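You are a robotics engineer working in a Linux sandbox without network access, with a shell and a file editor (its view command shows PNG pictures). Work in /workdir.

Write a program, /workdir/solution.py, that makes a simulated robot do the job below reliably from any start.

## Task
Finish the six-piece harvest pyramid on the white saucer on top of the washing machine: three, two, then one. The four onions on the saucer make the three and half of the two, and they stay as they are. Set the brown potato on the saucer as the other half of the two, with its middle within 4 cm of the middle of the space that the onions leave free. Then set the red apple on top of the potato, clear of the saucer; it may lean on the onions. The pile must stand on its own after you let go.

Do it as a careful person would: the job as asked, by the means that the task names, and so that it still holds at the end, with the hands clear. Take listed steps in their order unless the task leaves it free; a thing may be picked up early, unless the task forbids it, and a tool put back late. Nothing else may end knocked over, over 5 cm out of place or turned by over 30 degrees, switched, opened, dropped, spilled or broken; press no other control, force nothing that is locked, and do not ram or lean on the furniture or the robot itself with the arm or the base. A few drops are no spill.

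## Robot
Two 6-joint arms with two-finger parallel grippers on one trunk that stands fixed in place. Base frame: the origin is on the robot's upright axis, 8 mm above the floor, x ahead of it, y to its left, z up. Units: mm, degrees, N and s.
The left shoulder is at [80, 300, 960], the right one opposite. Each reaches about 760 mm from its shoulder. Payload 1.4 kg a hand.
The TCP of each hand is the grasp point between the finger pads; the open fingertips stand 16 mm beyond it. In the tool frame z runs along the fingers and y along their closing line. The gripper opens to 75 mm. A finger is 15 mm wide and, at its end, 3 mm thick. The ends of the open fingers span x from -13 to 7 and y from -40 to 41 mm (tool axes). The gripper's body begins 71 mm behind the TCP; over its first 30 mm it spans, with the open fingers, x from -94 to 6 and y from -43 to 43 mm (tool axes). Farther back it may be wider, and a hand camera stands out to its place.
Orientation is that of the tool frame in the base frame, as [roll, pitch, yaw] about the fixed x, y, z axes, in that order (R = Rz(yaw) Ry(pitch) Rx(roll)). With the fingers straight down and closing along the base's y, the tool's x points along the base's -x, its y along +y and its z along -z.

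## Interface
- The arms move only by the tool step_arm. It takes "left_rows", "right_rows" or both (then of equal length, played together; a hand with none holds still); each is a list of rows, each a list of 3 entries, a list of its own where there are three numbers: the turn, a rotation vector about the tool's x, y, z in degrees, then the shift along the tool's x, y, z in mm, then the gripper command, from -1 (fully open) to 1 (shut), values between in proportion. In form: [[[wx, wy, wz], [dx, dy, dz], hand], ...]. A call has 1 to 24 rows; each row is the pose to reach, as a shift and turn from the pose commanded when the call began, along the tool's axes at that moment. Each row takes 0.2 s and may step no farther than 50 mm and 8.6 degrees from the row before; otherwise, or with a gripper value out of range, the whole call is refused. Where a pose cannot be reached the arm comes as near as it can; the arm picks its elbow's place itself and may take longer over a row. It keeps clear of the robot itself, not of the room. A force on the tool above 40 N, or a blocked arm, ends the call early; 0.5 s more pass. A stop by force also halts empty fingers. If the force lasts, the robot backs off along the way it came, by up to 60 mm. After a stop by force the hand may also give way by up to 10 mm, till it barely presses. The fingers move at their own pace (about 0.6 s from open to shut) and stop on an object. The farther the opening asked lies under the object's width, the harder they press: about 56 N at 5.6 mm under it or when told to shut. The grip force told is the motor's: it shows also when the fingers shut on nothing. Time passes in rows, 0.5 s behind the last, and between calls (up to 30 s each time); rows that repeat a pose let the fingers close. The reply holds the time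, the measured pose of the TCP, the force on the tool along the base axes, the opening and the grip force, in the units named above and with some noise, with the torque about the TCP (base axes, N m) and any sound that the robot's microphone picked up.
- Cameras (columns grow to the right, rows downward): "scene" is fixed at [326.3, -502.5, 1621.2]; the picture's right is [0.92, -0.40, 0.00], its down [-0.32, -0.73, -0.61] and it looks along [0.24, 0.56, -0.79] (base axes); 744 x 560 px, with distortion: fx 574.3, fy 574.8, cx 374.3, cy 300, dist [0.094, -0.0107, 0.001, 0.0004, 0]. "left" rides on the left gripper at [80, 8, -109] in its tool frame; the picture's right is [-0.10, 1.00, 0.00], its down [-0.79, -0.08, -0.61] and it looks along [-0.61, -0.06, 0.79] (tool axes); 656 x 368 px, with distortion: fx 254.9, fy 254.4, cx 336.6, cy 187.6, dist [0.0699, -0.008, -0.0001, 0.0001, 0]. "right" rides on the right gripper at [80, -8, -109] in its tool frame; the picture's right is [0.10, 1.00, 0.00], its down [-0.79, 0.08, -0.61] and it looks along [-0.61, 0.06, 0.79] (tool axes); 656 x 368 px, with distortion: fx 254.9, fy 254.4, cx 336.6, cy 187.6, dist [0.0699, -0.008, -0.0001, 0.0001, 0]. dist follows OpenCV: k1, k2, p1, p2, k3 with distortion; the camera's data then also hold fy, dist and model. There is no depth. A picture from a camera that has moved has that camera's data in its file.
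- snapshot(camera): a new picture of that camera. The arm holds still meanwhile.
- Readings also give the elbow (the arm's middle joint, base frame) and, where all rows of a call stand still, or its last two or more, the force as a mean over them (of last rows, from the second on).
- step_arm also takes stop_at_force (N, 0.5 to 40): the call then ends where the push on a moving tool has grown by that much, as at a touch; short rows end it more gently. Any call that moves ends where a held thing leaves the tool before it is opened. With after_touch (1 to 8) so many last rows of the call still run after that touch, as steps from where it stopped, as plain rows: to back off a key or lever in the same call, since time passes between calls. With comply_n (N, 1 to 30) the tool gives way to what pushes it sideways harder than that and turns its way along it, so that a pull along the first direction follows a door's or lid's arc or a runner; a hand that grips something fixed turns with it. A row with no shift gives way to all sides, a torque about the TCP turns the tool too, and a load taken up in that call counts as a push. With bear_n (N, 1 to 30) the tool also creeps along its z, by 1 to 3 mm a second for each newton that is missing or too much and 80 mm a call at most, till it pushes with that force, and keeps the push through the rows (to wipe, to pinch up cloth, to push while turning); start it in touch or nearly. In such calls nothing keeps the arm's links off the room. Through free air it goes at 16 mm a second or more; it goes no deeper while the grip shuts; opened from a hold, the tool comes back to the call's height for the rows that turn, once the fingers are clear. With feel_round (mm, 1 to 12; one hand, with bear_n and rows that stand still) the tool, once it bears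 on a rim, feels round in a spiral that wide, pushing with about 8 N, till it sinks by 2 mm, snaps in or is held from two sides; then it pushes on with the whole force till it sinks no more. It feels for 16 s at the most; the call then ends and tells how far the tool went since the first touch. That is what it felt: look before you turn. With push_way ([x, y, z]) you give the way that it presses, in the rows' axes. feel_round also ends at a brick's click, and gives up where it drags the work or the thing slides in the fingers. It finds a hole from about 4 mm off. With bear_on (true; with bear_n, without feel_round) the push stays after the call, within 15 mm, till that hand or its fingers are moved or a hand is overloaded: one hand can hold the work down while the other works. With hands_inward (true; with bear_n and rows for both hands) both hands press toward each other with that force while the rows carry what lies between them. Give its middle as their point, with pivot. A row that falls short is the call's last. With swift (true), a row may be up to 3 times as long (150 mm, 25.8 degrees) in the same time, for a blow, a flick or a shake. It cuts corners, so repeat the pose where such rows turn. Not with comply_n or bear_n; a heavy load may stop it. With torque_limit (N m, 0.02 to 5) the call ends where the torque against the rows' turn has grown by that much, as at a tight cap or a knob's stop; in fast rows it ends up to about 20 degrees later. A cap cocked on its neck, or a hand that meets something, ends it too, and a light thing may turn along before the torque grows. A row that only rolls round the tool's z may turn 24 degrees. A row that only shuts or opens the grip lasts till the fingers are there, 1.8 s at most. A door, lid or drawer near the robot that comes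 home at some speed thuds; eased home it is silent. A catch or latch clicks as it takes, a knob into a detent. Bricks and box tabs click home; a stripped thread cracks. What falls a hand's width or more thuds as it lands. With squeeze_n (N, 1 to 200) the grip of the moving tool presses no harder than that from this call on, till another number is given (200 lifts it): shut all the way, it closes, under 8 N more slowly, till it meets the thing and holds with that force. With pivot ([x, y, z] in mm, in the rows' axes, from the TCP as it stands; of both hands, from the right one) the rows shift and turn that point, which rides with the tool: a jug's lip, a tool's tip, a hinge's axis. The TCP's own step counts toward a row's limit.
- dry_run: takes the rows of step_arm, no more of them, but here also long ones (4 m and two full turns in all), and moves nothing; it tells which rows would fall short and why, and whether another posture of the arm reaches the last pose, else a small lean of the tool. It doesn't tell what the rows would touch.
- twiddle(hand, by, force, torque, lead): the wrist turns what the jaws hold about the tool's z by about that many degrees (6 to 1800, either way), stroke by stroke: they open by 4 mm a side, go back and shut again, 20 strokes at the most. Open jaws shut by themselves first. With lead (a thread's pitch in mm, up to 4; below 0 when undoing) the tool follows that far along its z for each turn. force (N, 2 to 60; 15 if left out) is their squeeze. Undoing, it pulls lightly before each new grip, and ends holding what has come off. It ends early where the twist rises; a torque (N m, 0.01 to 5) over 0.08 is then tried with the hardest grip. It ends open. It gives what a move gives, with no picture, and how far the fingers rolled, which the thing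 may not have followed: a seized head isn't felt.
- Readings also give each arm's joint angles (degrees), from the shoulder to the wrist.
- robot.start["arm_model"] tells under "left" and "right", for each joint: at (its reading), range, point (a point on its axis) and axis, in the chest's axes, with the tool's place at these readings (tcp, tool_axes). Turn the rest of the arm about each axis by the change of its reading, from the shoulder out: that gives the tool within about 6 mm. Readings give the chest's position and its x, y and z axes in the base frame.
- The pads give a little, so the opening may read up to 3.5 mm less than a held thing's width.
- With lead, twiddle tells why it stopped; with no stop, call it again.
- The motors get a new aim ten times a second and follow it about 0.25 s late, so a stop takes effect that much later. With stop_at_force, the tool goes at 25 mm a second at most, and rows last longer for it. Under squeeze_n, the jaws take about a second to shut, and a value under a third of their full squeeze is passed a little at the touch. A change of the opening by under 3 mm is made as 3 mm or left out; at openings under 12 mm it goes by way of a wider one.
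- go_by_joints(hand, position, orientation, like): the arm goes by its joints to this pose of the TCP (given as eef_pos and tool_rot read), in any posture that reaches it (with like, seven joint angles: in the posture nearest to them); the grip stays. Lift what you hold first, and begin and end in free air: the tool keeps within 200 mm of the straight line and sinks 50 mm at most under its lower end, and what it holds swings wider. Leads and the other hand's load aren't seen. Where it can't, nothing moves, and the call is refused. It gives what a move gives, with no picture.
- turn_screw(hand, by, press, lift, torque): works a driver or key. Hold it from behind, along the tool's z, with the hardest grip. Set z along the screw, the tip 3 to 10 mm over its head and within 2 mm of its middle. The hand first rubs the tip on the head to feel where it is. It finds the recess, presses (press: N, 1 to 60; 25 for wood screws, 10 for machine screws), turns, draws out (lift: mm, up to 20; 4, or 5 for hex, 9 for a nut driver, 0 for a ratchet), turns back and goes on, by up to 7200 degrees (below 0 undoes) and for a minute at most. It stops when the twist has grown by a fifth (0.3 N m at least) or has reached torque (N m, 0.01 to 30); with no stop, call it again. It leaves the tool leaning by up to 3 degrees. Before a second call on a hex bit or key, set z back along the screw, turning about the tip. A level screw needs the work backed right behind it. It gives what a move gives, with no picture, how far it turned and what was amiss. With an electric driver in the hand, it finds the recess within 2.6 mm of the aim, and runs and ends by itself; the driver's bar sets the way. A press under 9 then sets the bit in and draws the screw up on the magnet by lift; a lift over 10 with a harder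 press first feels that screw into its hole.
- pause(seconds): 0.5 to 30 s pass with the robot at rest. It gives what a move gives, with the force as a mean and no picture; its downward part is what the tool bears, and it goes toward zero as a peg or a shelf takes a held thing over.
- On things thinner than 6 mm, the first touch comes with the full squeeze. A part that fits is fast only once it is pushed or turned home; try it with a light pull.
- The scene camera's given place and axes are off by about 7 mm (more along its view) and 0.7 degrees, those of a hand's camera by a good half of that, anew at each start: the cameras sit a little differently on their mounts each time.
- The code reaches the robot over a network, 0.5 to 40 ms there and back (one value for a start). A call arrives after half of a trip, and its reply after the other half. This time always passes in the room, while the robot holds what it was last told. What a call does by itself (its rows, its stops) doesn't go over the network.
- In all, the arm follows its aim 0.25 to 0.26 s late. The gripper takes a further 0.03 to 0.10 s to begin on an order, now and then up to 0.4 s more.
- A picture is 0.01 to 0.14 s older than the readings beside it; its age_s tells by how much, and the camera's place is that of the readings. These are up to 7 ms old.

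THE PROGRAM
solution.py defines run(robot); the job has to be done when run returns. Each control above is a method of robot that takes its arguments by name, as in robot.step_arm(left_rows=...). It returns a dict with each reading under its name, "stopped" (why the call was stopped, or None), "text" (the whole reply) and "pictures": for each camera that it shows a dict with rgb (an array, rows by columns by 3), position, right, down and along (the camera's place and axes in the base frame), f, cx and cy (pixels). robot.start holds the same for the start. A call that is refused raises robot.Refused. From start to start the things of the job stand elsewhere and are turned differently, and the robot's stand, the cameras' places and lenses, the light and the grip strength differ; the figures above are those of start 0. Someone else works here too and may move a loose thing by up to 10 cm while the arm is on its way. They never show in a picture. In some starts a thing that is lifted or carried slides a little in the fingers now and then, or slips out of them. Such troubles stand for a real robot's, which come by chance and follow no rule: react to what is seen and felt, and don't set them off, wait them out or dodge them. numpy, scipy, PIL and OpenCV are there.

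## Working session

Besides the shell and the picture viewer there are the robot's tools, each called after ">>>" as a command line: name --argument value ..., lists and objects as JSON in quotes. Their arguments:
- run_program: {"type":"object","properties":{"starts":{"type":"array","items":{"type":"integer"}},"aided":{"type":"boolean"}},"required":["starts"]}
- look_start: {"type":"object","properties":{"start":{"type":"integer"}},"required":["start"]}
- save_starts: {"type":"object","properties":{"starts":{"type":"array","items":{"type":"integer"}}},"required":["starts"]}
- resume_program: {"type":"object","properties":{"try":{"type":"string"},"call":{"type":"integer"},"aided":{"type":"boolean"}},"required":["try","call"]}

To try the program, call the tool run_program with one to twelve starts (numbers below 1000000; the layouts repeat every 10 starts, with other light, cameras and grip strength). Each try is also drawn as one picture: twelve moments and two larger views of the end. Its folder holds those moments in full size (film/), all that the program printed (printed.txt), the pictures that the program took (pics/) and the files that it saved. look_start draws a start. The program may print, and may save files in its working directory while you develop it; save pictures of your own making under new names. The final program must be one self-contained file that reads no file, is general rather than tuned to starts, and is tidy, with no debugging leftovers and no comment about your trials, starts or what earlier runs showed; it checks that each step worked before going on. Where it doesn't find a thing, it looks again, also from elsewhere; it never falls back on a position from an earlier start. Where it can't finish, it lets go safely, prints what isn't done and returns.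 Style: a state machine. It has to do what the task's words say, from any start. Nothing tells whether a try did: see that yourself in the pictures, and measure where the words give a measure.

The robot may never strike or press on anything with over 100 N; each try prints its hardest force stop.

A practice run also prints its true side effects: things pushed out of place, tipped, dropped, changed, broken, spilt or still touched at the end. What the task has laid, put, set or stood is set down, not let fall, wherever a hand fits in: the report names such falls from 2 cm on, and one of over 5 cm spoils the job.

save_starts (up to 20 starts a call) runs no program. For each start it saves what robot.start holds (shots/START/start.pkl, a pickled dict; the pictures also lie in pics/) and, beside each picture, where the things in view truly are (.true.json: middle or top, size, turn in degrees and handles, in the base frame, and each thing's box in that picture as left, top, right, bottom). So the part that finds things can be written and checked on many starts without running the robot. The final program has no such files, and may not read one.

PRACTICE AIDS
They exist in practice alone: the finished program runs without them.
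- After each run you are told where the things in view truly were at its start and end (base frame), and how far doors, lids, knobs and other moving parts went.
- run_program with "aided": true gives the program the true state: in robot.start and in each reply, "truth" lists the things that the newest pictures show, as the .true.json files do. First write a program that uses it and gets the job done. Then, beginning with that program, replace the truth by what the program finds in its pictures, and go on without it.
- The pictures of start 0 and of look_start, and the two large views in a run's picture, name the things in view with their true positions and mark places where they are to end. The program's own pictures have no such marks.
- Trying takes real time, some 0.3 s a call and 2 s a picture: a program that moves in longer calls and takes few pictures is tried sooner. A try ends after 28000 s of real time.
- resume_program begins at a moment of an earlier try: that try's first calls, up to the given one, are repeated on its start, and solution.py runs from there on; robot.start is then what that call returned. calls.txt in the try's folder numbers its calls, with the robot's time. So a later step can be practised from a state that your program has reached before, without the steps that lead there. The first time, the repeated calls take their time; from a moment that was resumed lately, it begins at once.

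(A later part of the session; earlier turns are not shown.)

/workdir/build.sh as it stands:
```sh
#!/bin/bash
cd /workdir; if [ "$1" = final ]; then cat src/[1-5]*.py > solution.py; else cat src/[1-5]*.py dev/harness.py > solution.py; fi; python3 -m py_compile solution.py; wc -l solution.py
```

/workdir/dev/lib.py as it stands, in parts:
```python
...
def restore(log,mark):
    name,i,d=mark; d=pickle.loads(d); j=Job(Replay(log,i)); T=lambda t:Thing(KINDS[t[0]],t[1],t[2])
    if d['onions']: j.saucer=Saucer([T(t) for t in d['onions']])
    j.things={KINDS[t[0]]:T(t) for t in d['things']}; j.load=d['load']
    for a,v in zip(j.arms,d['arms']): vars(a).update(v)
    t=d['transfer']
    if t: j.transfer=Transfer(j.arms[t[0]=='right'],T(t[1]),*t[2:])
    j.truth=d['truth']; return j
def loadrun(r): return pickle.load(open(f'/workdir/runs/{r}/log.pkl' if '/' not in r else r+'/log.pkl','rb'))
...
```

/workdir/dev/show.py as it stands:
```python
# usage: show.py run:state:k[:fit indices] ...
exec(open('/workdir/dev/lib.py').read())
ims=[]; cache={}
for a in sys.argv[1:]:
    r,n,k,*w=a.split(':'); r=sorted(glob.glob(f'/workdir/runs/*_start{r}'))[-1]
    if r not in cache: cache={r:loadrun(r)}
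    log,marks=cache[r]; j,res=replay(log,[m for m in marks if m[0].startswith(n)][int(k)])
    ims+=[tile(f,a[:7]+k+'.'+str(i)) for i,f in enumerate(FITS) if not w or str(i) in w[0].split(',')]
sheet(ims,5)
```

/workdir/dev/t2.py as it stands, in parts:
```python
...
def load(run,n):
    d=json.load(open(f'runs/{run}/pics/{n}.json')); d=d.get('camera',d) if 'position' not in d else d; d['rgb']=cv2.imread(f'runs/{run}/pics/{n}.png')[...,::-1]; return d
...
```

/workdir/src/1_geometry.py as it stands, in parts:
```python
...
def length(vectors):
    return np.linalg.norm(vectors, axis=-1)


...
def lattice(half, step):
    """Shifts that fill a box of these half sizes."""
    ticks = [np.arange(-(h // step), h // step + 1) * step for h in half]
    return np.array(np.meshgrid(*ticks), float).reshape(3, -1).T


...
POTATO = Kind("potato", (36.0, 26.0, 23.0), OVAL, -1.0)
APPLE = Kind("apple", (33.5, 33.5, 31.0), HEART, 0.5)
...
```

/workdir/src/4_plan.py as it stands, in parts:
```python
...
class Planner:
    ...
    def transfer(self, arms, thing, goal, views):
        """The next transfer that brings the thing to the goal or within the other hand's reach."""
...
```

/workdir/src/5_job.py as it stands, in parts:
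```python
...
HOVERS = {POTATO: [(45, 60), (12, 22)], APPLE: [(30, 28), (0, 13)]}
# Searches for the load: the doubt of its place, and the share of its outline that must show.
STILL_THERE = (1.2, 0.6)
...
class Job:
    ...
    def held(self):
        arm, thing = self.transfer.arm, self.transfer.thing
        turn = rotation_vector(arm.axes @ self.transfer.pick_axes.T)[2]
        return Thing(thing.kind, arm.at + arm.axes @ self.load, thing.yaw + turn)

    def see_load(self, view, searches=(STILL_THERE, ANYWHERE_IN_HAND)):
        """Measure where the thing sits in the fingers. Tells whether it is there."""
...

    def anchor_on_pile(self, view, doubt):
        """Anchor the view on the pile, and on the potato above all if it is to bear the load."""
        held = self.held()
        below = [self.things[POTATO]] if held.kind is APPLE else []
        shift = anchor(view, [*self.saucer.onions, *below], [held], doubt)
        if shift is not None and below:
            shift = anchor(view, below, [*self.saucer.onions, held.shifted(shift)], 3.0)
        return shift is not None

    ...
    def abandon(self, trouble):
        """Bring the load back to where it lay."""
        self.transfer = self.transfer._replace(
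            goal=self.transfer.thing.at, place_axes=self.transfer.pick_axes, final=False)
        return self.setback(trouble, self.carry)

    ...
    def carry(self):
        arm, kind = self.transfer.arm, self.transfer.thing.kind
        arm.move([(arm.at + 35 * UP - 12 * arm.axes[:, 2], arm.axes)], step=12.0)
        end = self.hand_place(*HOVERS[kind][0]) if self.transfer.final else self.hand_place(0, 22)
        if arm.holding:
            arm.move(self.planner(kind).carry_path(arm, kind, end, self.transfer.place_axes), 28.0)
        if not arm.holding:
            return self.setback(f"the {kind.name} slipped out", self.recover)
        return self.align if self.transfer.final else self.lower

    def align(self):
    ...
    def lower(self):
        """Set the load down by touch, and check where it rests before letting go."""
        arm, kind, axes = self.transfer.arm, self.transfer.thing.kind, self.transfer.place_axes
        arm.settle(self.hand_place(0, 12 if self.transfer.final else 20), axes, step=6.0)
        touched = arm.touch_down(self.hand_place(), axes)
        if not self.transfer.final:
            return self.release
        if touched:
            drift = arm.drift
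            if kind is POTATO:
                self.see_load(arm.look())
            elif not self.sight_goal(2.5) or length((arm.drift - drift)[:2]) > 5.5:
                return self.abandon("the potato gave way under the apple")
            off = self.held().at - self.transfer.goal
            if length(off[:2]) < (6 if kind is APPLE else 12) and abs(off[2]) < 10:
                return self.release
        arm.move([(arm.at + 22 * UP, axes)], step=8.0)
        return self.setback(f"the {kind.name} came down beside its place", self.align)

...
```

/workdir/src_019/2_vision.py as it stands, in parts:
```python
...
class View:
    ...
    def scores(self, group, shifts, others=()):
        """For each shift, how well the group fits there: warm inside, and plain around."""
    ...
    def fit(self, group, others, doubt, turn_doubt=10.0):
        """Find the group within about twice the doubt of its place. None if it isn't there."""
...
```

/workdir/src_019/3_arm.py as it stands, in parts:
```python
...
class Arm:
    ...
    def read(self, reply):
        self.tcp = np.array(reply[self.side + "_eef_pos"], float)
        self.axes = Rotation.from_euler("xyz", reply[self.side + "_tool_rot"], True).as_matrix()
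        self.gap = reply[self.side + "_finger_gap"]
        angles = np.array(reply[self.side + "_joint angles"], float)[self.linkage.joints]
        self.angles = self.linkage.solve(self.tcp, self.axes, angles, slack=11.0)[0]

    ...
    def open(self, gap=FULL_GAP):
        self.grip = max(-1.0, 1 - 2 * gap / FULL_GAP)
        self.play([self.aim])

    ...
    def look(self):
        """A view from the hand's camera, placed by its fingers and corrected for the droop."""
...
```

```bash
cd /workdir && cut -c1-220 runs/021_start89/out.txt | head -40; echo; cut -c1-220 runs/021_start92/out.txt | head -40
```

```text
MODE pile
[9 t8] survey 3 saucer [551.4  35.3 882.7] apple [ -49.8 -165.3   30.9] y0 potato [-91.9 166.1  21.4] y71 nut [122.3 157.8  14. ] y0  TRUE p [-97. 172.  23.] y-114 t0 a [ -55. -171.   31.] y157 t0 [ -2.2   0.8 -10.5] [0.
[9 t8] plan left potato tilt 40 az 50 -> -27 [498.4  72.  905.7] True
[15 t19] approach drift [ 10.4 -12.2   8.7] load [0. 0. 0.] gap 75.2 q3 101  TRUE p [-97. 172.  23.] y-114 t0 a [ -55. -171.   31.] y157 t0
FAULT pile [ -9.8 -67.3   0. ]
[21 t25] grasp drift [ 10.4 -12.2   8.7] load [1.  2.4 7.7] gap 50.0 q3 105  TRUE p [-97. 172.  23.] y-114 t0 a [ -55. -171.   31.] y157 t0
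[23 t31] carry drift [ 10.4 -12.2   8.7] load [1.  2.4 7.7] gap 50.0 q3 98  TRUE p [-115.   -2.  110.] y169 t1 a [ -55. -171.   31.] y157 t0
[27 t34]   sight True [-96.3  43.1  99.5] ERR [ 15.7  49.1 -11.5] drift [  5.9 -25.1  -2.4] load [1.7 2.4 8.1]
[30 t36]   sight True [-61.1  36.4  61.4] ERR [ 21.9  42.4 -21.6] drift [ 10.8 -32.5 -12.1] load [2.  2.1 8.2]
[50 t52]   touch True [  1.7  -2.3 -21.5]
Setback: the potato came down beside its place
[52 t53] lower drift [ 10.8 -32.5 -12.1] load [2.2 1.9 8.2] gap 50.0 q3 94  TRUE p [-76.  -4.  69.] y169 t2 a [ -55. -171.   31.] y157 t0
[56 t56]   sight False [-93.5  55.6 112.5] ERR [ 20.5  41.6 -21.5] drift [ 10.8 -32.5 -12.1] load [2.5 1.6 8.3]
Setback: the pile is not where it was
[59 t64] carry drift [ 10.8 -32.5 -12.1] load [2.5 1.6 8.3] gap 50.0 q3 101  TRUE p [-98. 187.  67.] y-114 t1 a [ -55. -171.   31.] y157 t0
[86 t84]   touch True [  1.7   1.2 -22.6]
[86 t84] lower drift [ 10.8 -32.5 -12.1] load [2.5 1.6 8.3] gap 50.0 q3 108  TRUE p [-98. 194.  23.] y-113 t0 a [ -55. -171.   31.] y157 t0
[89 t88] release drift [ 10.8 -32.5 -12.1] load [2.5 1.6 8.3] gap 75.2 q3 102  TRUE p [-98. 194.  23.] y-113 t0 a [ -55. -171.   31.] y157 t0
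[94 t95] survey 3 saucer [557.4  28.2 883.1] apple [ -54.3 -156.5   30.4] y-0 potato [-94.9 184.9  22. ] y72 nut [116.6 161.4  14.2] y0  TRUE p [-98. 194.  23.] y-113 t0 a [ -55. -171.   31.] y157 t0 [ -2.2   0.8 -10.5] 
[94 t95] plan left potato tilt 40 az 52 -> -20 [501.9  61.  906.1] True
[99 t104] approach drift [ 19.7 -21.7   7.1] load [2.5 1.6 8.3] gap 75.2 q3 105  TRUE p [-98. 194.  23.] y-113 t0 a [ -55. -171.   31.] y157 t0
[103 t110] grasp drift [ 19.7 -21.7   7.1] load [0.2 2.  9.3] gap 50.0 q3 109  TRUE p [-103.  197.   23.] y-111 t0 a [ -55. -171.   31.] y157 t0
[105 t115] carry drift [ 19.7 -21.7   7.1] load [0.2 2.  9.3] gap 50.0 q3 105  TRUE p [-111.   58.  112.] y178 t1 a [ -55. -171.   31.] y157 t0
[109 t118]   sight True [-108.3   57.6  112.7] ERR [ 0.7  1.6 -0.3] drift [  9.4 -12.8   8.8] load [1.  2.2 9.8]
[112 t121]   sight True [-74.2  38.8  71.7] ERR [-4.2  3.8  0.7] drift [  3.6 -11.7  11. ] load [1.3 1.8 9.9]
[121 t128]   touch True [ 2.8 -2.6  1.7]
[122 t128] lower drift [  3.6 -11.7  11. ] load [ 1.3  1.9 10. ] gap 50.0 q3 100  TRUE p [-48.  27.  52.] y176 t2 a [ -55. -171.   31.] y157 t0
[125 t133] release drift [  3.6 -11.7  11. ] load [ 1.3  1.9 10. ] gap 75.2 q3 104  TRUE p [-47.  27.  51.] y176 t0 a [ -55. -171.   31.] y157 t0
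[130 t139] survey 3 saucer [557.6  28.2 883.4] apple [ -54.2 -157.    30.5] y0 potato [-47.5  29.2  48.9] y166 nut [116.3 161.7  14. ] y0  TRUE p [-47.  27.  51.] y176 t0 a [ -55. -171.   31.] y157 t0 [ -2.2   0.8 -10.5]
[130 t139] plan right apple tilt 46 az 21 -> 38 [510.2  57.4 958.3] True
[135 t147] approach drift [ 7.2 -0.1 13.8] load [ 1.3  1.9 10. ] gap 75.2 q3 121  TRUE p [-47.  27.  51.] y176 t0 a [ -55. -171.   31.] y157 t0
FAULT pile [-39.3   2.    0. ]
[140 t152] grasp drift [ 7.2 -0.1 13.8] load [0.8 0.1 5.1] gap 66.8 q3 115  TRUE p [-47.  27.  51.] y176 t0 a [ -54. -174.   31.] y156 t0
[142 t156] carry drift [ 7.2 -0.1 13.8] load [0.8 0.1 5.1] gap 66.4 q3 90  TRUE p [-47.  27.  51.] y176 t0 a [-110.   -9.  124.] y173 t1
[146 t159]   sight True [-60.2 -26.5  71.2] ERR [ 1.8  5.5 -4.8] drift [-30.   -9.1   2.1] load [1.  0.3 5.2]
[149 t162]   sight True [-2.8 -2.6 70.4] ERR [-0.8  2.4 -3.6] drift [-32.8 -10.8   4.1] load [1.1 0.3 5.1]
[158 t169]   touch True [ 2.5  2.2 -2.5]
[160 t169]   sight True [ 0.8 -1.2 51.9] ERR [-2.2 -0.2 -3.1] drift [-34.5 -14.3   4.4] load [1.1 0.4 5.1]
[160 t169] lower drift [-34.5 -14.3   4.4] load [1.1 0.4 5.1] gap 66.4 q3 71  TRUE p [-47.  27.  51.] y176 t0 a [-44.  26. 106.] y174 t1
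[163 t174] release drift [-34.5 -14.3   4.4] load [1.1 0.4 5.1] gap 74.4 q3 79  TRUE p [-47.  27.  51.] y176 t0 a [-43.  26. 105.] y174 t0

MODE pile
[9 t8] survey 3 saucer [606.6  11.6 882.2] apple [  75.5 -227.3   30.5] y0 potato [ 36.2 229.9  21.8] y94 nut [107.  170.   13.8] y0  TRUE p [ 39. 240.  23.] y-75 t0 a [  79. -232.   31.] y1 t0 [-1.5 -2.2 -1.5] [6.8 2.2 
[9 t8] plan left potato tilt 55 az -54 -> -19 [551.3  44.5 905.2] True
[15 t19] approach drift [-11.6   7.3   5.7] load [0. 0. 0.] gap 75.0 q3 68  TRUE p [ 39. 240.  23.] y-75 t0 a [  79. -232.   31.] y1 t0
FAULT pile [-75.9 -13.1   0. ]
[19 t24] grasp drift [-11.6   7.3   5.7] load [ 1.9 -1.6  3.7] gap 51.4 q3 60  TRUE p [ 39. 240.  23.] y-75 t0 a [  79. -232.   31.] y1 t0
[21 t30] carry drift [-11.6   7.3   5.7] load [ 1.9 -1.6  3.7] gap 51.4 q3 115  TRUE p [-180.   42.  109.] y-41 t3 a [  79. -232.   31.] y1 t0
[25 t33]   sight True [-132.3   26.1  117.8] ERR [ 44.7 -13.9   8.8] drift [-46.7 -14.7  11.8] load [ 1.6 -1.7  3.5]
[28 t36]   sight False [-66.5  39.1  70.1] ERR [ 44.5 -12.9   8.1] drift [-46.7 -14.7  11.8] load [ 1.3 -1.5  3.4]
Setback: the pile is not where it was
[30 t43] carry drift [-46.7 -14.7  11.8] load [ 1.3 -1.5  3.4] gap 50.4 q3 26  TRUE p [ 72. 259.  23.] y-72 t0 a [  79. -232.   31.] y1 t0
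[50 t58]   touch True [-0.1  0.2 15.1]
[50 t58] lower drift [-46.7 -14.7  11.8] load [ 1.3 -1.5  3.4] gap 50.3 q3 26  TRUE p [ 77. 260.  23.] y-72 t1 a [  79. -232.   31.] y1 t0
[53 t62] release drift [-46.7 -14.7  11.8] load [ 1.3 -1.5  3.4] gap 75.0 q3 33  TRUE p [ 74. 260.  23.] y-67 t0 a [  79. -232.   31.] y1 t0
[58 t67] survey 3 saucer [606.5  10.9 882.9] apple [  74.1 -227.6   31.1] y0 potato [ 69.6 245.8  22.7] y107 nut [106.5 167.   15.2] y0  TRUE p [ 74. 260.  23.] y-67 t0 a [  79. -232.   31.] y1 t0 [-2.2 -2.2 -1.5] [6.8 3
[58 t67] plan left potato tilt 55 az -28 -> -20 [551.1  43.7 905.9] True
Setback: the potato seems to have moved
[61 t74] approach drift [-36.   -7.6  12. ] load [ 1.3 -1.5  3.4] gap 75.0 q3 76  TRUE p [ 74. 260.  23.] y-67 t0 a [  79. -232.   31.] y1 t0
[65 t78] survey 3 saucer [606.8  10.3 883.5] apple [  74.1 -227.6   30.7] y-0 potato [ 70.  249.   21.8] y108 nut [107.3 169.5  14. ] y0  TRUE p [ 74. 260.  23.] y-67 t0 a [  79. -232.   31.] y1 t0 [-2.2 -2.2 -1.5] [6.8 
[65 t78] plan left potato tilt 55 az -36 -> -20 [551.6  43.5 906.5] True
Setback: the potato seems to have moved
[68 t86] approach drift [-29.   -2.   11.5] load [ 1.3 -1.5  3.4] gap 75.0 q3 71  TRUE p [ 74. 260.  23.] y-67 t0 a [  79. -232.   31.] y1 t0
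[72 t90] survey 3 saucer [606.3   9.9 884.2] apple [  74.3 -227.4   30.7] y0 potato [ 69.6 248.9  21.8] y108 nut [107.3 169.7  14.1] y0  TRUE p [ 74. 260.  23.] y-67 t0 a [  79. -232.   31.] y1 t0 [-2.2 -2.2 -1.5] [6.8 3
[72 t90] plan left potato tilt 55 az -36 -> -20 [550.9  42.8 907.2] True
[77 t99] approach drift [-17.    6.7   9.1] load [ 1.3 -1.5  3.4] gap 75.0 q3 74  TRUE p [ 74. 260.  23.] y-67 t0 a [  79. -232.   31.] y1 t0
[82 t105] grasp drift [-17.    6.7   9.1] load [ 1.8 -1.5  1.2] gap 51.0 q3 59  TRUE p [ 72. 260.  23.] y-56 t0 a [  79. -232.   31.] y1 t0
[84 t110] carry drift [-17.    6.7   9.1] load [ 1.8 -1.5  1.2] gap 51.0 q3 101  TRUE p [-103.   54.  111.] y-41 t3 a [  79. -232.   31.] y1 t0
[88 t113]   sight True [-91.5  47.2 113.2] ERR [ 7.5 -6.8  4.2] drift [-9.8  5.9  9.4] load [ 1.6 -1.6  1. ]
[91 t115]   sight True [-71.1  38.7  71. ] ERR [ 0.9 -3.3  6. ] drift [-16.5   6.9  10.7] load [ 1.8 -1.3  1. ]
[100 t124]   touch True [ 3.2 -1.7  4.8]
[101 t124] lower drift [-16.5   6.9  10.7] load [ 1.3 -1.3  0.6] gap 50.7 q3 95  TRUE p [-53.  35.  51.] y-40 t3 a [  79. -232.   31.] y1 t0
[104 t128] release drift [-16.5   6.9  10.7] load [ 1.3 -1.3  0.6] gap 74.8 q3 108  TRUE p [-53.  34.  51.] y-40 t0 a [  79. -232.   31.] y1 t0
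[109 t134] survey 3 saucer [606.4   9.6 885. ] apple [  75.8 -226.5   30.4] y-0 potato [-51.   30.8  50.2] y149 nut [106.4 169.1  13.9] y0  TRUE p [-53.  34.  51.] y-40 t0 a [  79. -232.   31.] y1 t0 [-2.2 -2.2 -1.5] [6.
[109 t134] plan right apple tilt 51 az 8 -> 35 [555.4  40.4 961.2] True
[114 t143] approach drift [-7.9 19.9 -8.7] load [ 1.3 -1.3  0.6] gap 75.0 q3 76  TRUE p [-53.  34.  51.] y-40 t0 a [  79. -232.   31.] y1 t0
FAULT pile [-13.7 -48.1   0. ]
[118 t147] grasp drift [-7.9 19.9 -8.7] load [ 3.8 -0.9  5.8] gap 66.6 q3 63  TRUE p [-53.  34.  51.] y-40 t0 a [  79. -234.   31.] y1 t0
[120 t153] carry drift [-7.9 19.9 -8.7] load [ 3.8 -0.9  5.8] gap 66.6 q3 85  TRUE p [-53.  34.  51.] y-40 t0 a [-85. -45. 131.] y27 t1
[124 t156]   sight False [-26.1 -17.2  79.3] ERR [ 8.9 60.8  4.3] drift [-7.9 19.9 -8.7] load [ 4.  -0.8  6. ]
Setback: the pile is not where it was
```

```bash
cd /workdir && python3 dev/show.py 93:sight:2 93:sight:3 93:sight:4
```

```text
(no output)
```

View /workdir/pics/a.png

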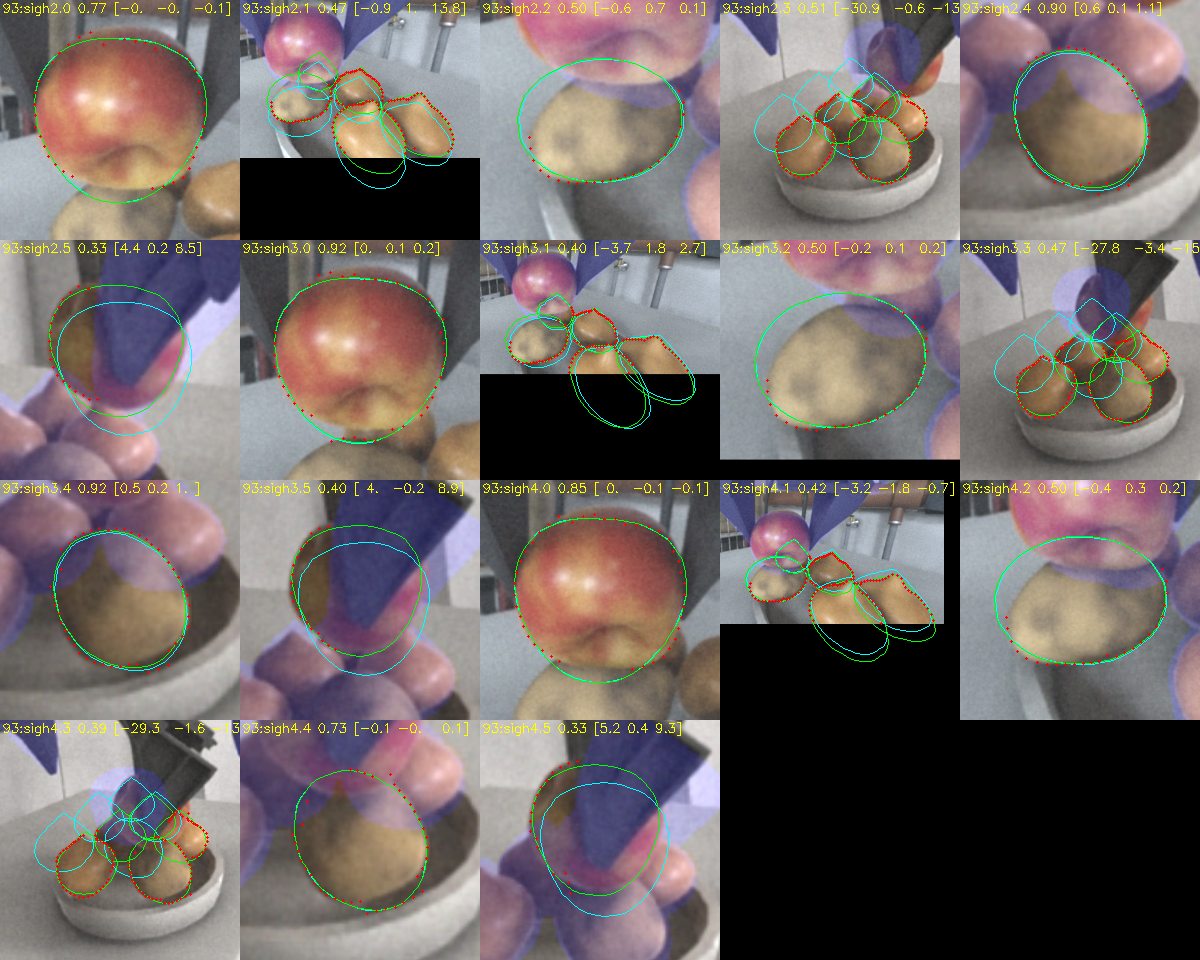

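```bash
cd /workdir && ls runs | awk -F_ '{print $1}' | uniq -c | tail -12; nproc; cat > dev/t18.py <<'E'
# first sight, own view: narrow against wide search
exec(open('/workdir/dev/lib.py').read())
from multiprocessing import Pool
def one(r):
    try: log,marks=loadrun(r)
    except Exception: return ''
    out=[]
    for k,m in enumerate(marks):
        if m[0]=='sight_goal' and marks[k-1][0]=='carry':
            j=restore(log,m); arm=j.transfer.arm; own=arm.look(); j.see_load(own); held=j.held()
            pile=[*j.saucer.onions,*([j.things[POTATO]] if held.kind is APPLE else [])]
            f=own.fit(pile,[held],(17,17,8),turn_doubt=2.5)
            t=time.time(); sh=lattice((112,112,16),8); sc=own.scores(pile,sh,[held]); t=time.time()-t
            b=sc.argmax(); far=length((sh-sh[b])[:,:2])>35; near=length(sh[:,:2])<35
            out.append(f"{r[-12:]} {held.kind.name[0]} narrow {f and f.shift} {f and round(f.share,2)} wide {sh[b]} {sc[b]:.2f} next {sc[far].max():.2f} near {sc[near].max():.2f} t{t:.2f}")
    return '\n'.join(out)
if __name__=='__main__':
    rs=sorted(sum([glob.glob('/workdir/runs/'+a+'*') for a in sys.argv[1:]],[]))
    for o in map(one,rs): print(o)
E
python3 dev/t18.py 017 018 019 021
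```

```text
      2 010
      9 011
     10 012
     10 013
      1 014
      8 015
      1 016
      1 017
     11 018
     10 019
      4 020
      8 021
2

/018_start52 p narrow [-5.  14.  -7.9] 0.47 wide [-8. 16. -8.] 0.66 next 0.49 near 0.66 t0.06
/018_start52 a narrow [3.1 6.3 7.1] 0.49 wide [0. 8. 8.] 0.57 next 0.46 near 0.57 t0.08
/018_start64 p narrow [ -5.9 -10.2   2.6] 0.26 wide [-24.  -8.   8.] 0.34 next 0.28 near 0.34 t0.06
/018_start64 a narrow [ 6.8 10.9  2.2] 0.38 wide [8. 8. 0.] 0.43 next 0.30 near 0.43 t0.08
/018_start70 p narrow [ -1.1 -11.8   3. ] 0.28 wide [-8. -8.  0.] 0.40 next 0.35 near 0.40 t0.07
/018_start70 a narrow [-12.5   5.5   4.1] 0.4 wide [-8.  8.  0.] 0.44 next 0.41 near 0.44 t0.08
/018_start71 p narrow [ -4.3 -10.4   1.5] 0.41 wide [ 0. -8.  0.] 0.61 next 0.47 near 0.61 t0.07
/018_start71 a narrow [1.5 6.  4.1] 0.48 wide [16.  0.  0.] 0.56 next 0.45 near 0.56 t0.09
/018_start72 p narrow [-4.9 -1.1 -7.6] 0.48 wide [-8.  0. -8.] 0.60 next 0.45 near 0.60 t0.07
/018_start72 a narrow [-2.1 13.1  6.9] 0.4 wide [ 0. 16.  8.] 0.52 next 0.41 near 0.52 t0.08
/018_start73 p narrow [ 1.  10.8 -7.4] 0.32 wide [ 0.  8. -8.] 0.44 next 0.31 near 0.44 t0.07
/018_start73 a narrow [-2.3 -4.9  6.1] 0.49 wide [8. 0. 0.] 0.53 next 0.39 near 0.53 t0.08
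/018_start75 p narrow [-6.3 -2.7  1.9] 0.36 wide [-8.  0.  0.] 0.56 next 0.41 near 0.56 t0.07
/018_start75 a narrow [-1.9 15.8  3.1] 0.34 wide [ 8. 24.  0.] 0.50 next 0.41 near 0.50 t0.08
/018_start76 p narrow [-2.4  0.5 -0.2] 0.27 wide [-8.  8.  0.] 0.37 next 0.32 near 0.37 t0.07
/018_start76 a narrow [5.1 0.9 5.7] 0.48 wide [0. 0. 8.] 0.57 next 0.47 near 0.57 t0.09
/018_start77 p narrow [-2.9 -4.5  8.9] 0.37 wide [ 0. -8.  8.] 0.54 next 0.43 near 0.54 t0.07
/018_start77 a narrow [-3.6  6.2 -2.2] 0.48 wide [-8.  8.  0.] 0.53 next 0.36 near 0.53 t0.08
/018_start78 p narrow [-5.7  0.9 -2. ] 0.48 wide [ 0.  0. -8.] 0.61 next 0.54 near 0.61 t0.07
/018_start78 a narrow [-3.2  3.2  4.3] 0.43 wide [16. -8.  0.] 0.53 next 0.48 near 0.53 t0.09
/018_start79 p narrow [-3.9 -4.2 -0.8] 0.24 wide [-8.  0.  0.] 0.37 next 0.30 near 0.37 t0.07
/018_start79 a narrow [-2.  -1.2  8.7] 0.42 wide [-8.  0.  8.] 0.47 next 0.45 near 0.47 t0.08
019_start100 p narrow [-1.2 -6.6  3. ] 0.33 wide [ 8. -8.  0.] 0.43 next 0.37 near 0.43 t0.07
019_start100 a narrow [4.  7.7 3.3] 0.43 wide [8. 8. 0.] 0.55 next 0.44 near 0.55 t0.09
019_start101 p narrow [  4.2 -12.3  -0.4] 0.36 wide [ 0. -8.  0.] 0.49 next 0.40 near 0.49 t0.07
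019_start101 a narrow [4.2 6.5 3.5] 0.5 wide [16.  0.  0.] 0.54 next 0.47 near 0.54 t0.08
019_start102 p narrow [-2.2 10.3 -5.5] 0.47 wide [ 0.  8. -8.] 0.69 next 0.52 near 0.69 t0.07
019_start102 a narrow [ 0.8 10.3  4.6] 0.45 wide [ 8. 16.  0.] 0.51 next 0.40 near 0.51 t0.08
019_start103 p narrow [-1.6  7.3 -7.7] 0.27 wide [ 0.  8. -8.] 0.39 next 0.27 near 0.39 t0.07
019_start103 a narrow [-3.6  2.1  7.8] 0.5 wide [-8.  0.  8.] 0.54 next 0.39 near 0.54 t0.08
019_start104 p narrow [-4.5 -9.8  3.4] 0.33 wide [-8. -8.  0.] 0.43 next 0.34 near 0.43 t0.07
019_start104 a narrow [ 4.8 11.4  1.2] 0.4 wide [8. 8. 0.] 0.49 next 0.37 near 0.49 t0.08
019_start105 p narrow [-6.5 -4.1  1.5] 0.28 wide [-8. -8.  0.] 0.47 next 0.36 near 0.47 t0.06
019_start105 a narrow [-1.7 13.9  4.4] 0.33 wide [ 0. 16.  0.] 0.50 next 0.44 near 0.50 t0.09
019_start106 p narrow [-8.2  4.8  1.1] 0.24 wide [-8.  8.  0.] 0.34 next 0.26 near 0.34 t0.07
019_start106 a narrow [1.6 3.1 7.2] 0.48 wide [0. 0. 8.] 0.52 next 0.40 near 0.52 t0.07
019_start107 p narrow [-3.1 -3.9 14. ] 0.44 wide [ 8. -8.  8.] 0.54 next 0.49 near 0.54 t0.07
019_start107 a narrow [ 1.2  4.2 -3.6] 0.48 wide [ 8.  8. -8.] 0.51 next 0.35 near 0.51 t0.08
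019_start108 p narrow [-12.8   6.5   1.4] 0.29 wide [-16.   8.   0.] 0.45 next 0.36 near 0.45 t0.06
019_start108 a narrow [-5.3  5.6  3.2] 0.35 wide [16. 16.  0.] 0.45 next 0.41 near 0.45 t0.08
019_start109 p narrow [ 2.5 -0.9 -0.1] 0.22 wide [0. 0. 0.] 0.35 next 0.27 near 0.35 t0.06
019_start109 a narrow [-1.4 -1.9  8.5] 0.43 wide [8. 8. 0.] 0.48 next 0.38 near 0.48 t0.08
/021_start81 p narrow [-2.6 -5.9 -0.1] 0.43 wide [-8.  0.  0.] 0.58 next 0.48 near 0.58 t0.07
/021_start81 a narrow [7.  8.9 2.9] 0.47 wide [16.  8.  0.] 0.58 next 0.45 near 0.58 t0.08
/021_start85 p narrow [-1.6 -1.8  0.6] 0.34 wide [-8.  0.  0.] 0.49 next 0.39 near 0.49 t0.07
/021_start85 a narrow [-3.7 10.8  8.8] 0.44 wide [ 0. 16.  8.] 0.53 next 0.44 near 0.53 t0.08
/021_start86 p narrow [-0.2 41.9  0.9] 0.35 wide [ 0. 40.  0.] 0.43 next 0.32 near 0.30 t0.07
/021_start86 a narrow [18.8 32.6  2.8] 0.52 wide [24. 32.  0.] 0.53 next 0.33 near 0.48 t0.08
/021_start89 p narrow [17.3  2.8  1.3] 0.16 wide [16. 64.  0.] 0.52 next 0.40 near 0.29 t0.07
/021_start89 p narrow [ 6.7 -6.7  0.3] 0.27 wide [ 8. -8.  0.] 0.37 next 0.33 near 0.37 t0.07
/021_start89 a narrow [28.3  1.2  6.3] 0.36 wide [32.  0.  0.] 0.45 next 0.39 near 0.45 t0.08
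/021_start92 p narrow [32.1 21.3 -5.8] 0.24 wide [ 72.  16. -16.] 0.62 next 0.48 near 0.42 t0.06
/021_start92 p narrow [-15.6   1.9  -5.6] 0.54 wide [-16.   0.  -8.] 0.62 next 0.51 near 0.62 t0.07
/021_start92 a narrow None None wide [ 8. 56.  8.] 0.49 next 0.39 near 0.22 t0.08
/021_start92 a narrow [-7.7  8.1  7.7] 0.42 wide [-8.  8.  8.] 0.57 next 0.44 near 0.57 t0.08
/021_start93 p narrow [-3.6 12.5 -6.6] 0.32 wide [-16.  16.   0.] 0.41 next 0.27 near 0.41 t0.07
/021_start93 a narrow [-0.6  1.  13.5] 0.47 wide [0. 0. 8.] 0.49 next 0.39 near 0.49 t0.08
/021_start94 p narrow [-20.3 -13.7  10.8] 0.26 wide [-24. -16.   8.] 0.36 next 0.29 near 0.36 t0.06
/021_start94 a narrow [ 1.6 11.9  2.7] 0.32 wide [8. 8. 0.] 0.45 next 0.33 near 0.45 t0.08
/021_start97 p narrow [-21.3  -3.5  11.1] 0.45 wide [-16.  -8.   8.] 0.61 next 0.50 near 0.61 t0.06
/021_start97 a narrow [-7.4  3.7  2.2] 0.48 wide [-8.  8.  0.] 0.52 next 0.31 near 0.52 t0.08
```

```bash
cd /workdir && cp -r src src_021 && cat dev/ed.py && python3 - <<'E'
p='src/5_job.py'; s=open(p).read()
def rep(a,b):
    global s
    assert s.count(a)==1,a
    s=s.replace(a,b)
rep('''    def anchor_on_pile(self, view, doubt):
        """Anchor the view on the pile, and on the potato above all if it is to bear the load."""
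        held = self.held()
        below = [self.things[POTATO]] if held.kind is APPLE else []
''','''    def under_load(self):
        return [self.things[POTATO]] if self.transfer.thing.kind is APPLE else []

    def pile_has_moved(self):
        """Whether the pile fits clearly better somewhere else than near its place in the map."""
        pile, shifts = [*self.saucer.onions, *self.under_load()], lattice((112, 112, 16), 8)
        scores = self.transfer.arm.look().scores(pile, shifts, [self.held()])
        return scores.max() > scores[length(shifts[:, :2]) < 35].max() + 0.07

    def anchor_on_pile(self, view, doubt):
        """Anchor the view on the pile, and on the potato above all if it is to bear the load."""
        held, below = self.held(), self.under_load()
''')
rep('''        return self.align if self.transfer.final else self.lower
''','''        if not self.transfer.final:
            return self.lower
        return self.abandon("the pile has been moved") if self.pile_has_moved() else self.align
''')
rep('''            if length(off[:2]) < (6 if kind is APPLE else 12) and abs(off[2]) < 10:
''','''            beside, under, over = LANDINGS[kind]
            if length(off[:2]) < beside and -under < off[2] < over:
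''')
rep('''# Searches for the load:''','''# How far beside, under and over its goal the load may be seen to rest when it is let go.
LANDINGS = {POTATO: (12, 12, 12), APPLE: (6, 20, 12)}
# Searches for the load:''')
open(p,'w').write(s)
E
./build.sh; cat dev/faults.py >> solution.py; echo "MODES=['slip','pile']" >> solution.py
```

```text
def sub(f,*pairs):
    import glob
    f=glob.glob(f'/workdir/src/{f}_*.py')[0] if isinstance(f,int) else f
    s=open(f).read()
    for a,b in zip(pairs[::2],pairs[1::2]):
        if isinstance(a,tuple):
            assert s.count(a[0])==1,(a[0],s.count(a[0])); i=s.index(a[0]); j=s.index(a[1],i+1) if a[1] else len(s); s=s[:i]+b+s[j:]
        else:
            assert s.count(a)==1,(a,s.count(a)); s=s.replace(a,b)
    open(f,'w').write(s)
1076 solution.py
```

>>> run_program --starts '[93,89,92]' --aided true

```text
start 93: the program ran to its end; ended at 137 s after 128 calls; force stops 0; side effects: none; picture: runs/022_start93/film.png
truly, at the start (base frame, mm): potato middle [513.0, 184.0, 880.0], turned -48.0 degrees; pot saucer middle [527.0, 32.0, 871.0], turned 3.0 degrees; apple middle [542.0, -165.0, 888.0], turned 4.0 degrees; washing machine power button middle [401.0, -236.0, 810.0], slid to -0.0 (shut 0.0, open 3.0); washing machine start button middle [401.0, -236.0, 764.0], slid to -0.0 (shut 0.0, open 3.0); detergent drawer middle [438.0, 212.0, 774.0], slid to 0.0 (shut 0.0, open 140.0); onion middle [542.0, 94.0, 912.0], turned 3.0 degrees; walnut middle [648.0, 204.0, 872.0], turned 3.0 degrees; washing machine programme dial middle [375.0, 18.0, 785.0], turned to -0.0 degrees (shut 0.0, open 240.0); onion middle [549.0, 33.0, 912.0], turned 3.0 degrees; onion middle [549.0, -28.0, 912.0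], turned 3.0 degrees; onion middle [495.0, -4.0, 912.0], turned 3.0 degrees
truly, at the end (base frame, mm): potato middle [475.0, 67.0, 908.0], turned -25.0 degrees; pot saucer middle [528.0, 32.0, 871.0], turned 3.0 degrees; apple middle [474.0, 65.0, 961.0], turned 162.0 degrees; washing machine power button middle [401.0, -236.0, 810.0], slid to -0.0 (shut 0.0, open 3.0); onion middle [542.0, 94.0, 912.0], turned 3.0 degrees; washing machine start button middle [401.0, -236.0, 764.0], slid to -0.0 (shut 0.0, open 3.0); detergent drawer middle [438.0, 212.0, 774.0], slid to 0.0 (shut 0.0, open 140.0); onion middle [495.0, -4.0, 912.0], turned 3.0 degrees; onion middle [549.0, -28.0, 912.0], turned 3.0 degrees; onion middle [549.0, 33.0, 912.0], turned 3.0 degrees; walnut middle [648.0, 204.0, 872.0], turned 3.0 degrees; washing machine programme dial middle [375.0, 18.0, 785.0], turned to -0.0 degrees (shut 0.0, open 240.0)
truly, parts that move: washing machine power button slides from 0 (shut) to 3 (open) mm: -0 at the start, -0 to -0 on the way, -0 at the end; washing machine start button slides from 0 (shut) to 3 (open) mm: -0 at the start, -0 to -0 on the way, -0 at the end; detergent drawer slides from 0 (shut) to 140 (open) mm: 0 at the start, 0 to 0 on the way, 0 at the end; washing machine programme dial turns from 0 (shut) to 240 (open) degrees: -0 at the start, -0 to -0 on the way, -0 at the end

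start 89: the program ran to its end; ended at 146 s after 127 calls; force stops 0; side effects: none; picture: runs/022_start89/film.png
truly, at the start (base frame, mm): potato middle [453.0, 215.0, 865.0], turned -114.0 degrees; pot saucer middle [550.0, 43.0, 856.0], turned 1.0 degrees; apple middle [495.0, -128.0, 873.0], turned 157.0 degrees; washing machine power button middle [376.0, -307.0, 795.0], slid to -0.0 (shut 0.0, open 3.0); washing machine start button middle [376.0, -307.0, 749.0], slid to -0.0 (shut 0.0, open 3.0); detergent drawer middle [428.0, 139.0, 760.0], slid to 0.0 (shut 0.0, open 140.0); onion middle [567.0, 104.0, 897.0], turned 1.0 degrees; washing machine programme dial middle [359.0, -52.0, 770.0], turned to -0.0 degrees (shut 0.0, open 240.0); walnut middle [676.0, 211.0, 858.0], turned 1.0 degrees; onion middle [572.0, 44.0, 897.0], turned 1.0 degrees; onion middle [517.0, 8.0, 897.0], turned 1.0 degrees; onion middle [570.0, -17.0, 897.0], turned 1.0 degrees
truly, at the end (base frame, mm): potato middle [498.0, 77.0, 893.0], turned 170.0 degrees; pot saucer middle [550.0, 43.0, 856.0], turned 1.0 degrees; apple middle [503.0, 72.0, 947.0], turned 174.0 degrees; washing machine power button middle [376.0, -307.0, 795.0], slid to -0.0 (shut 0.0, open 3.0); onion middle [567.0, 104.0, 897.0], turned 1.0 degrees; washing machine start button middle [376.0, -307.0, 749.0], slid to -0.0 (shut 0.0, open 3.0); onion middle [517.0, 8.0, 897.0], turned 1.0 degrees; detergent drawer middle [428.0, 139.0, 760.0], slid to 0.0 (shut 0.0, open 140.0); onion middle [572.0, 44.0, 897.0], turned 1.0 degrees; onion middle [570.0, -18.0, 897.0], turned 1.0 degrees; walnut middle [676.0, 211.0, 858.0], turned 1.0 degrees
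truly, parts that move: washing machine power button slides from 0 (shut) to 3 (open) mm: -0 at the start, -0 to -0 on the way, -0 at the end; washing machine start button slides from 0 (shut) to 3 (open) mm: -0 at the start, -0 to -0 on the way, -0 at the end; detergent drawer slides from 0 (shut) to 140 (open) mm: 0 at the start, 0 to 0 on the way, 0 at the end; washing machine programme dial turns from 0 (shut) to 240 (open) degrees: -0 at the start, -0 to -0 on the way, -0 at the end

start 92: the program ran to its end; ended at 182 s after 161 calls; force stops 0; side effects: none; picture: runs/022_start92/film.png
truly, at the start (base frame, mm): potato middle [654.0, 238.0, 882.0], turned -75.0 degrees; pot saucer middle [615.0, -2.0, 873.0], turned 6.0 degrees; apple middle [694.0, -234.0, 890.0], turned 1.0 degrees; detergent drawer middle [306.0, 150.0, 776.0], slid to 0.0 (shut 0.0, open 140.0); onion middle [584.0, -40.0, 914.0], turned 6.0 degrees; onion middle [626.0, 60.0, 914.0], turned 6.0 degrees; onion middle [639.0, -61.0, 914.0], turned 6.0 degrees; walnut middle [726.0, 176.0, 874.0], turned 6.0 degrees; onion middle [636.0, 0.0, 914.0], turned 6.0 degrees
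truly, at the end (base frame, mm): potato middle [562.0, 33.0, 911.0], turned -34.0 degrees; pot saucer middle [615.0, -2.0, 873.0], turned 6.0 degrees; apple middle [563.0, 29.0, 965.0], turned 27.0 degrees; detergent drawer middle [306.0, 150.0, 776.0], slid to 0.0 (shut 0.0, open 140.0); onion middle [584.0, -40.0, 914.0], turned 6.0 degrees; onion middle [639.0, -61.0, 914.0], turned 6.0 degrees; onion middle [629.0, 63.0, 914.0], turned -2.0 degrees; onion middle [636.0, 0.0, 914.0], turned 6.0 degrees
truly, parts that move: detergent drawer slides from 0 (shut) to 140 (open) mm: 0 at the start, 0 to 0 on the way, 0 at the end; washing machine programme dial turns from 0 (shut) to 240 (open) degrees: -0 at the start, -0 to -0 on the way, -0 at the end; washer water tap turns from 0 (shut) to 90 (open) degrees: 90 at the start, 90 to 90 on the way, 90 at the end
```

```bash
cd /workdir && grep -h -E "MODE|FAULT|Setback|Not done|stands" runs/022_*/out.txt; ./build.sh; cat > dev/judge.py <<'E'
import sys,glob,os
for r in sorted(glob.glob('/workdir/runs/'+sys.argv[1]+'*')): print(r, os.listdir(r)); break
E
python3 dev/judge.py 022
```

```text
MODE pile
FAULT pile [ -9.8 -67.3   0. ]
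Setback: the pile has been moved
FAULT pile [-39.3   2.    0. ]
The pyramid stands, and the hands are clear.
MODE pile
FAULT pile [-75.9 -13.1   0. ]
Setback: the pile has been moved
FAULT pile [-13.7 -48.1   0. ]
Setback: the pile has been moved
The pyramid stands, and the hands are clear.
MODE slip
FAULT slip 5
Setback: a move ended early (emulated slip)
FAULT slip 4
Setback: a move ended early (emulated slip)
The pyramid stands, and the hands are clear.
1076 solution.py
/workdir/runs/022_start89 ['film', 'calls.txt', 'solution.py', 'printed.txt', 'out.txt', 'pics', 'log.pkl', 'film.png']
```

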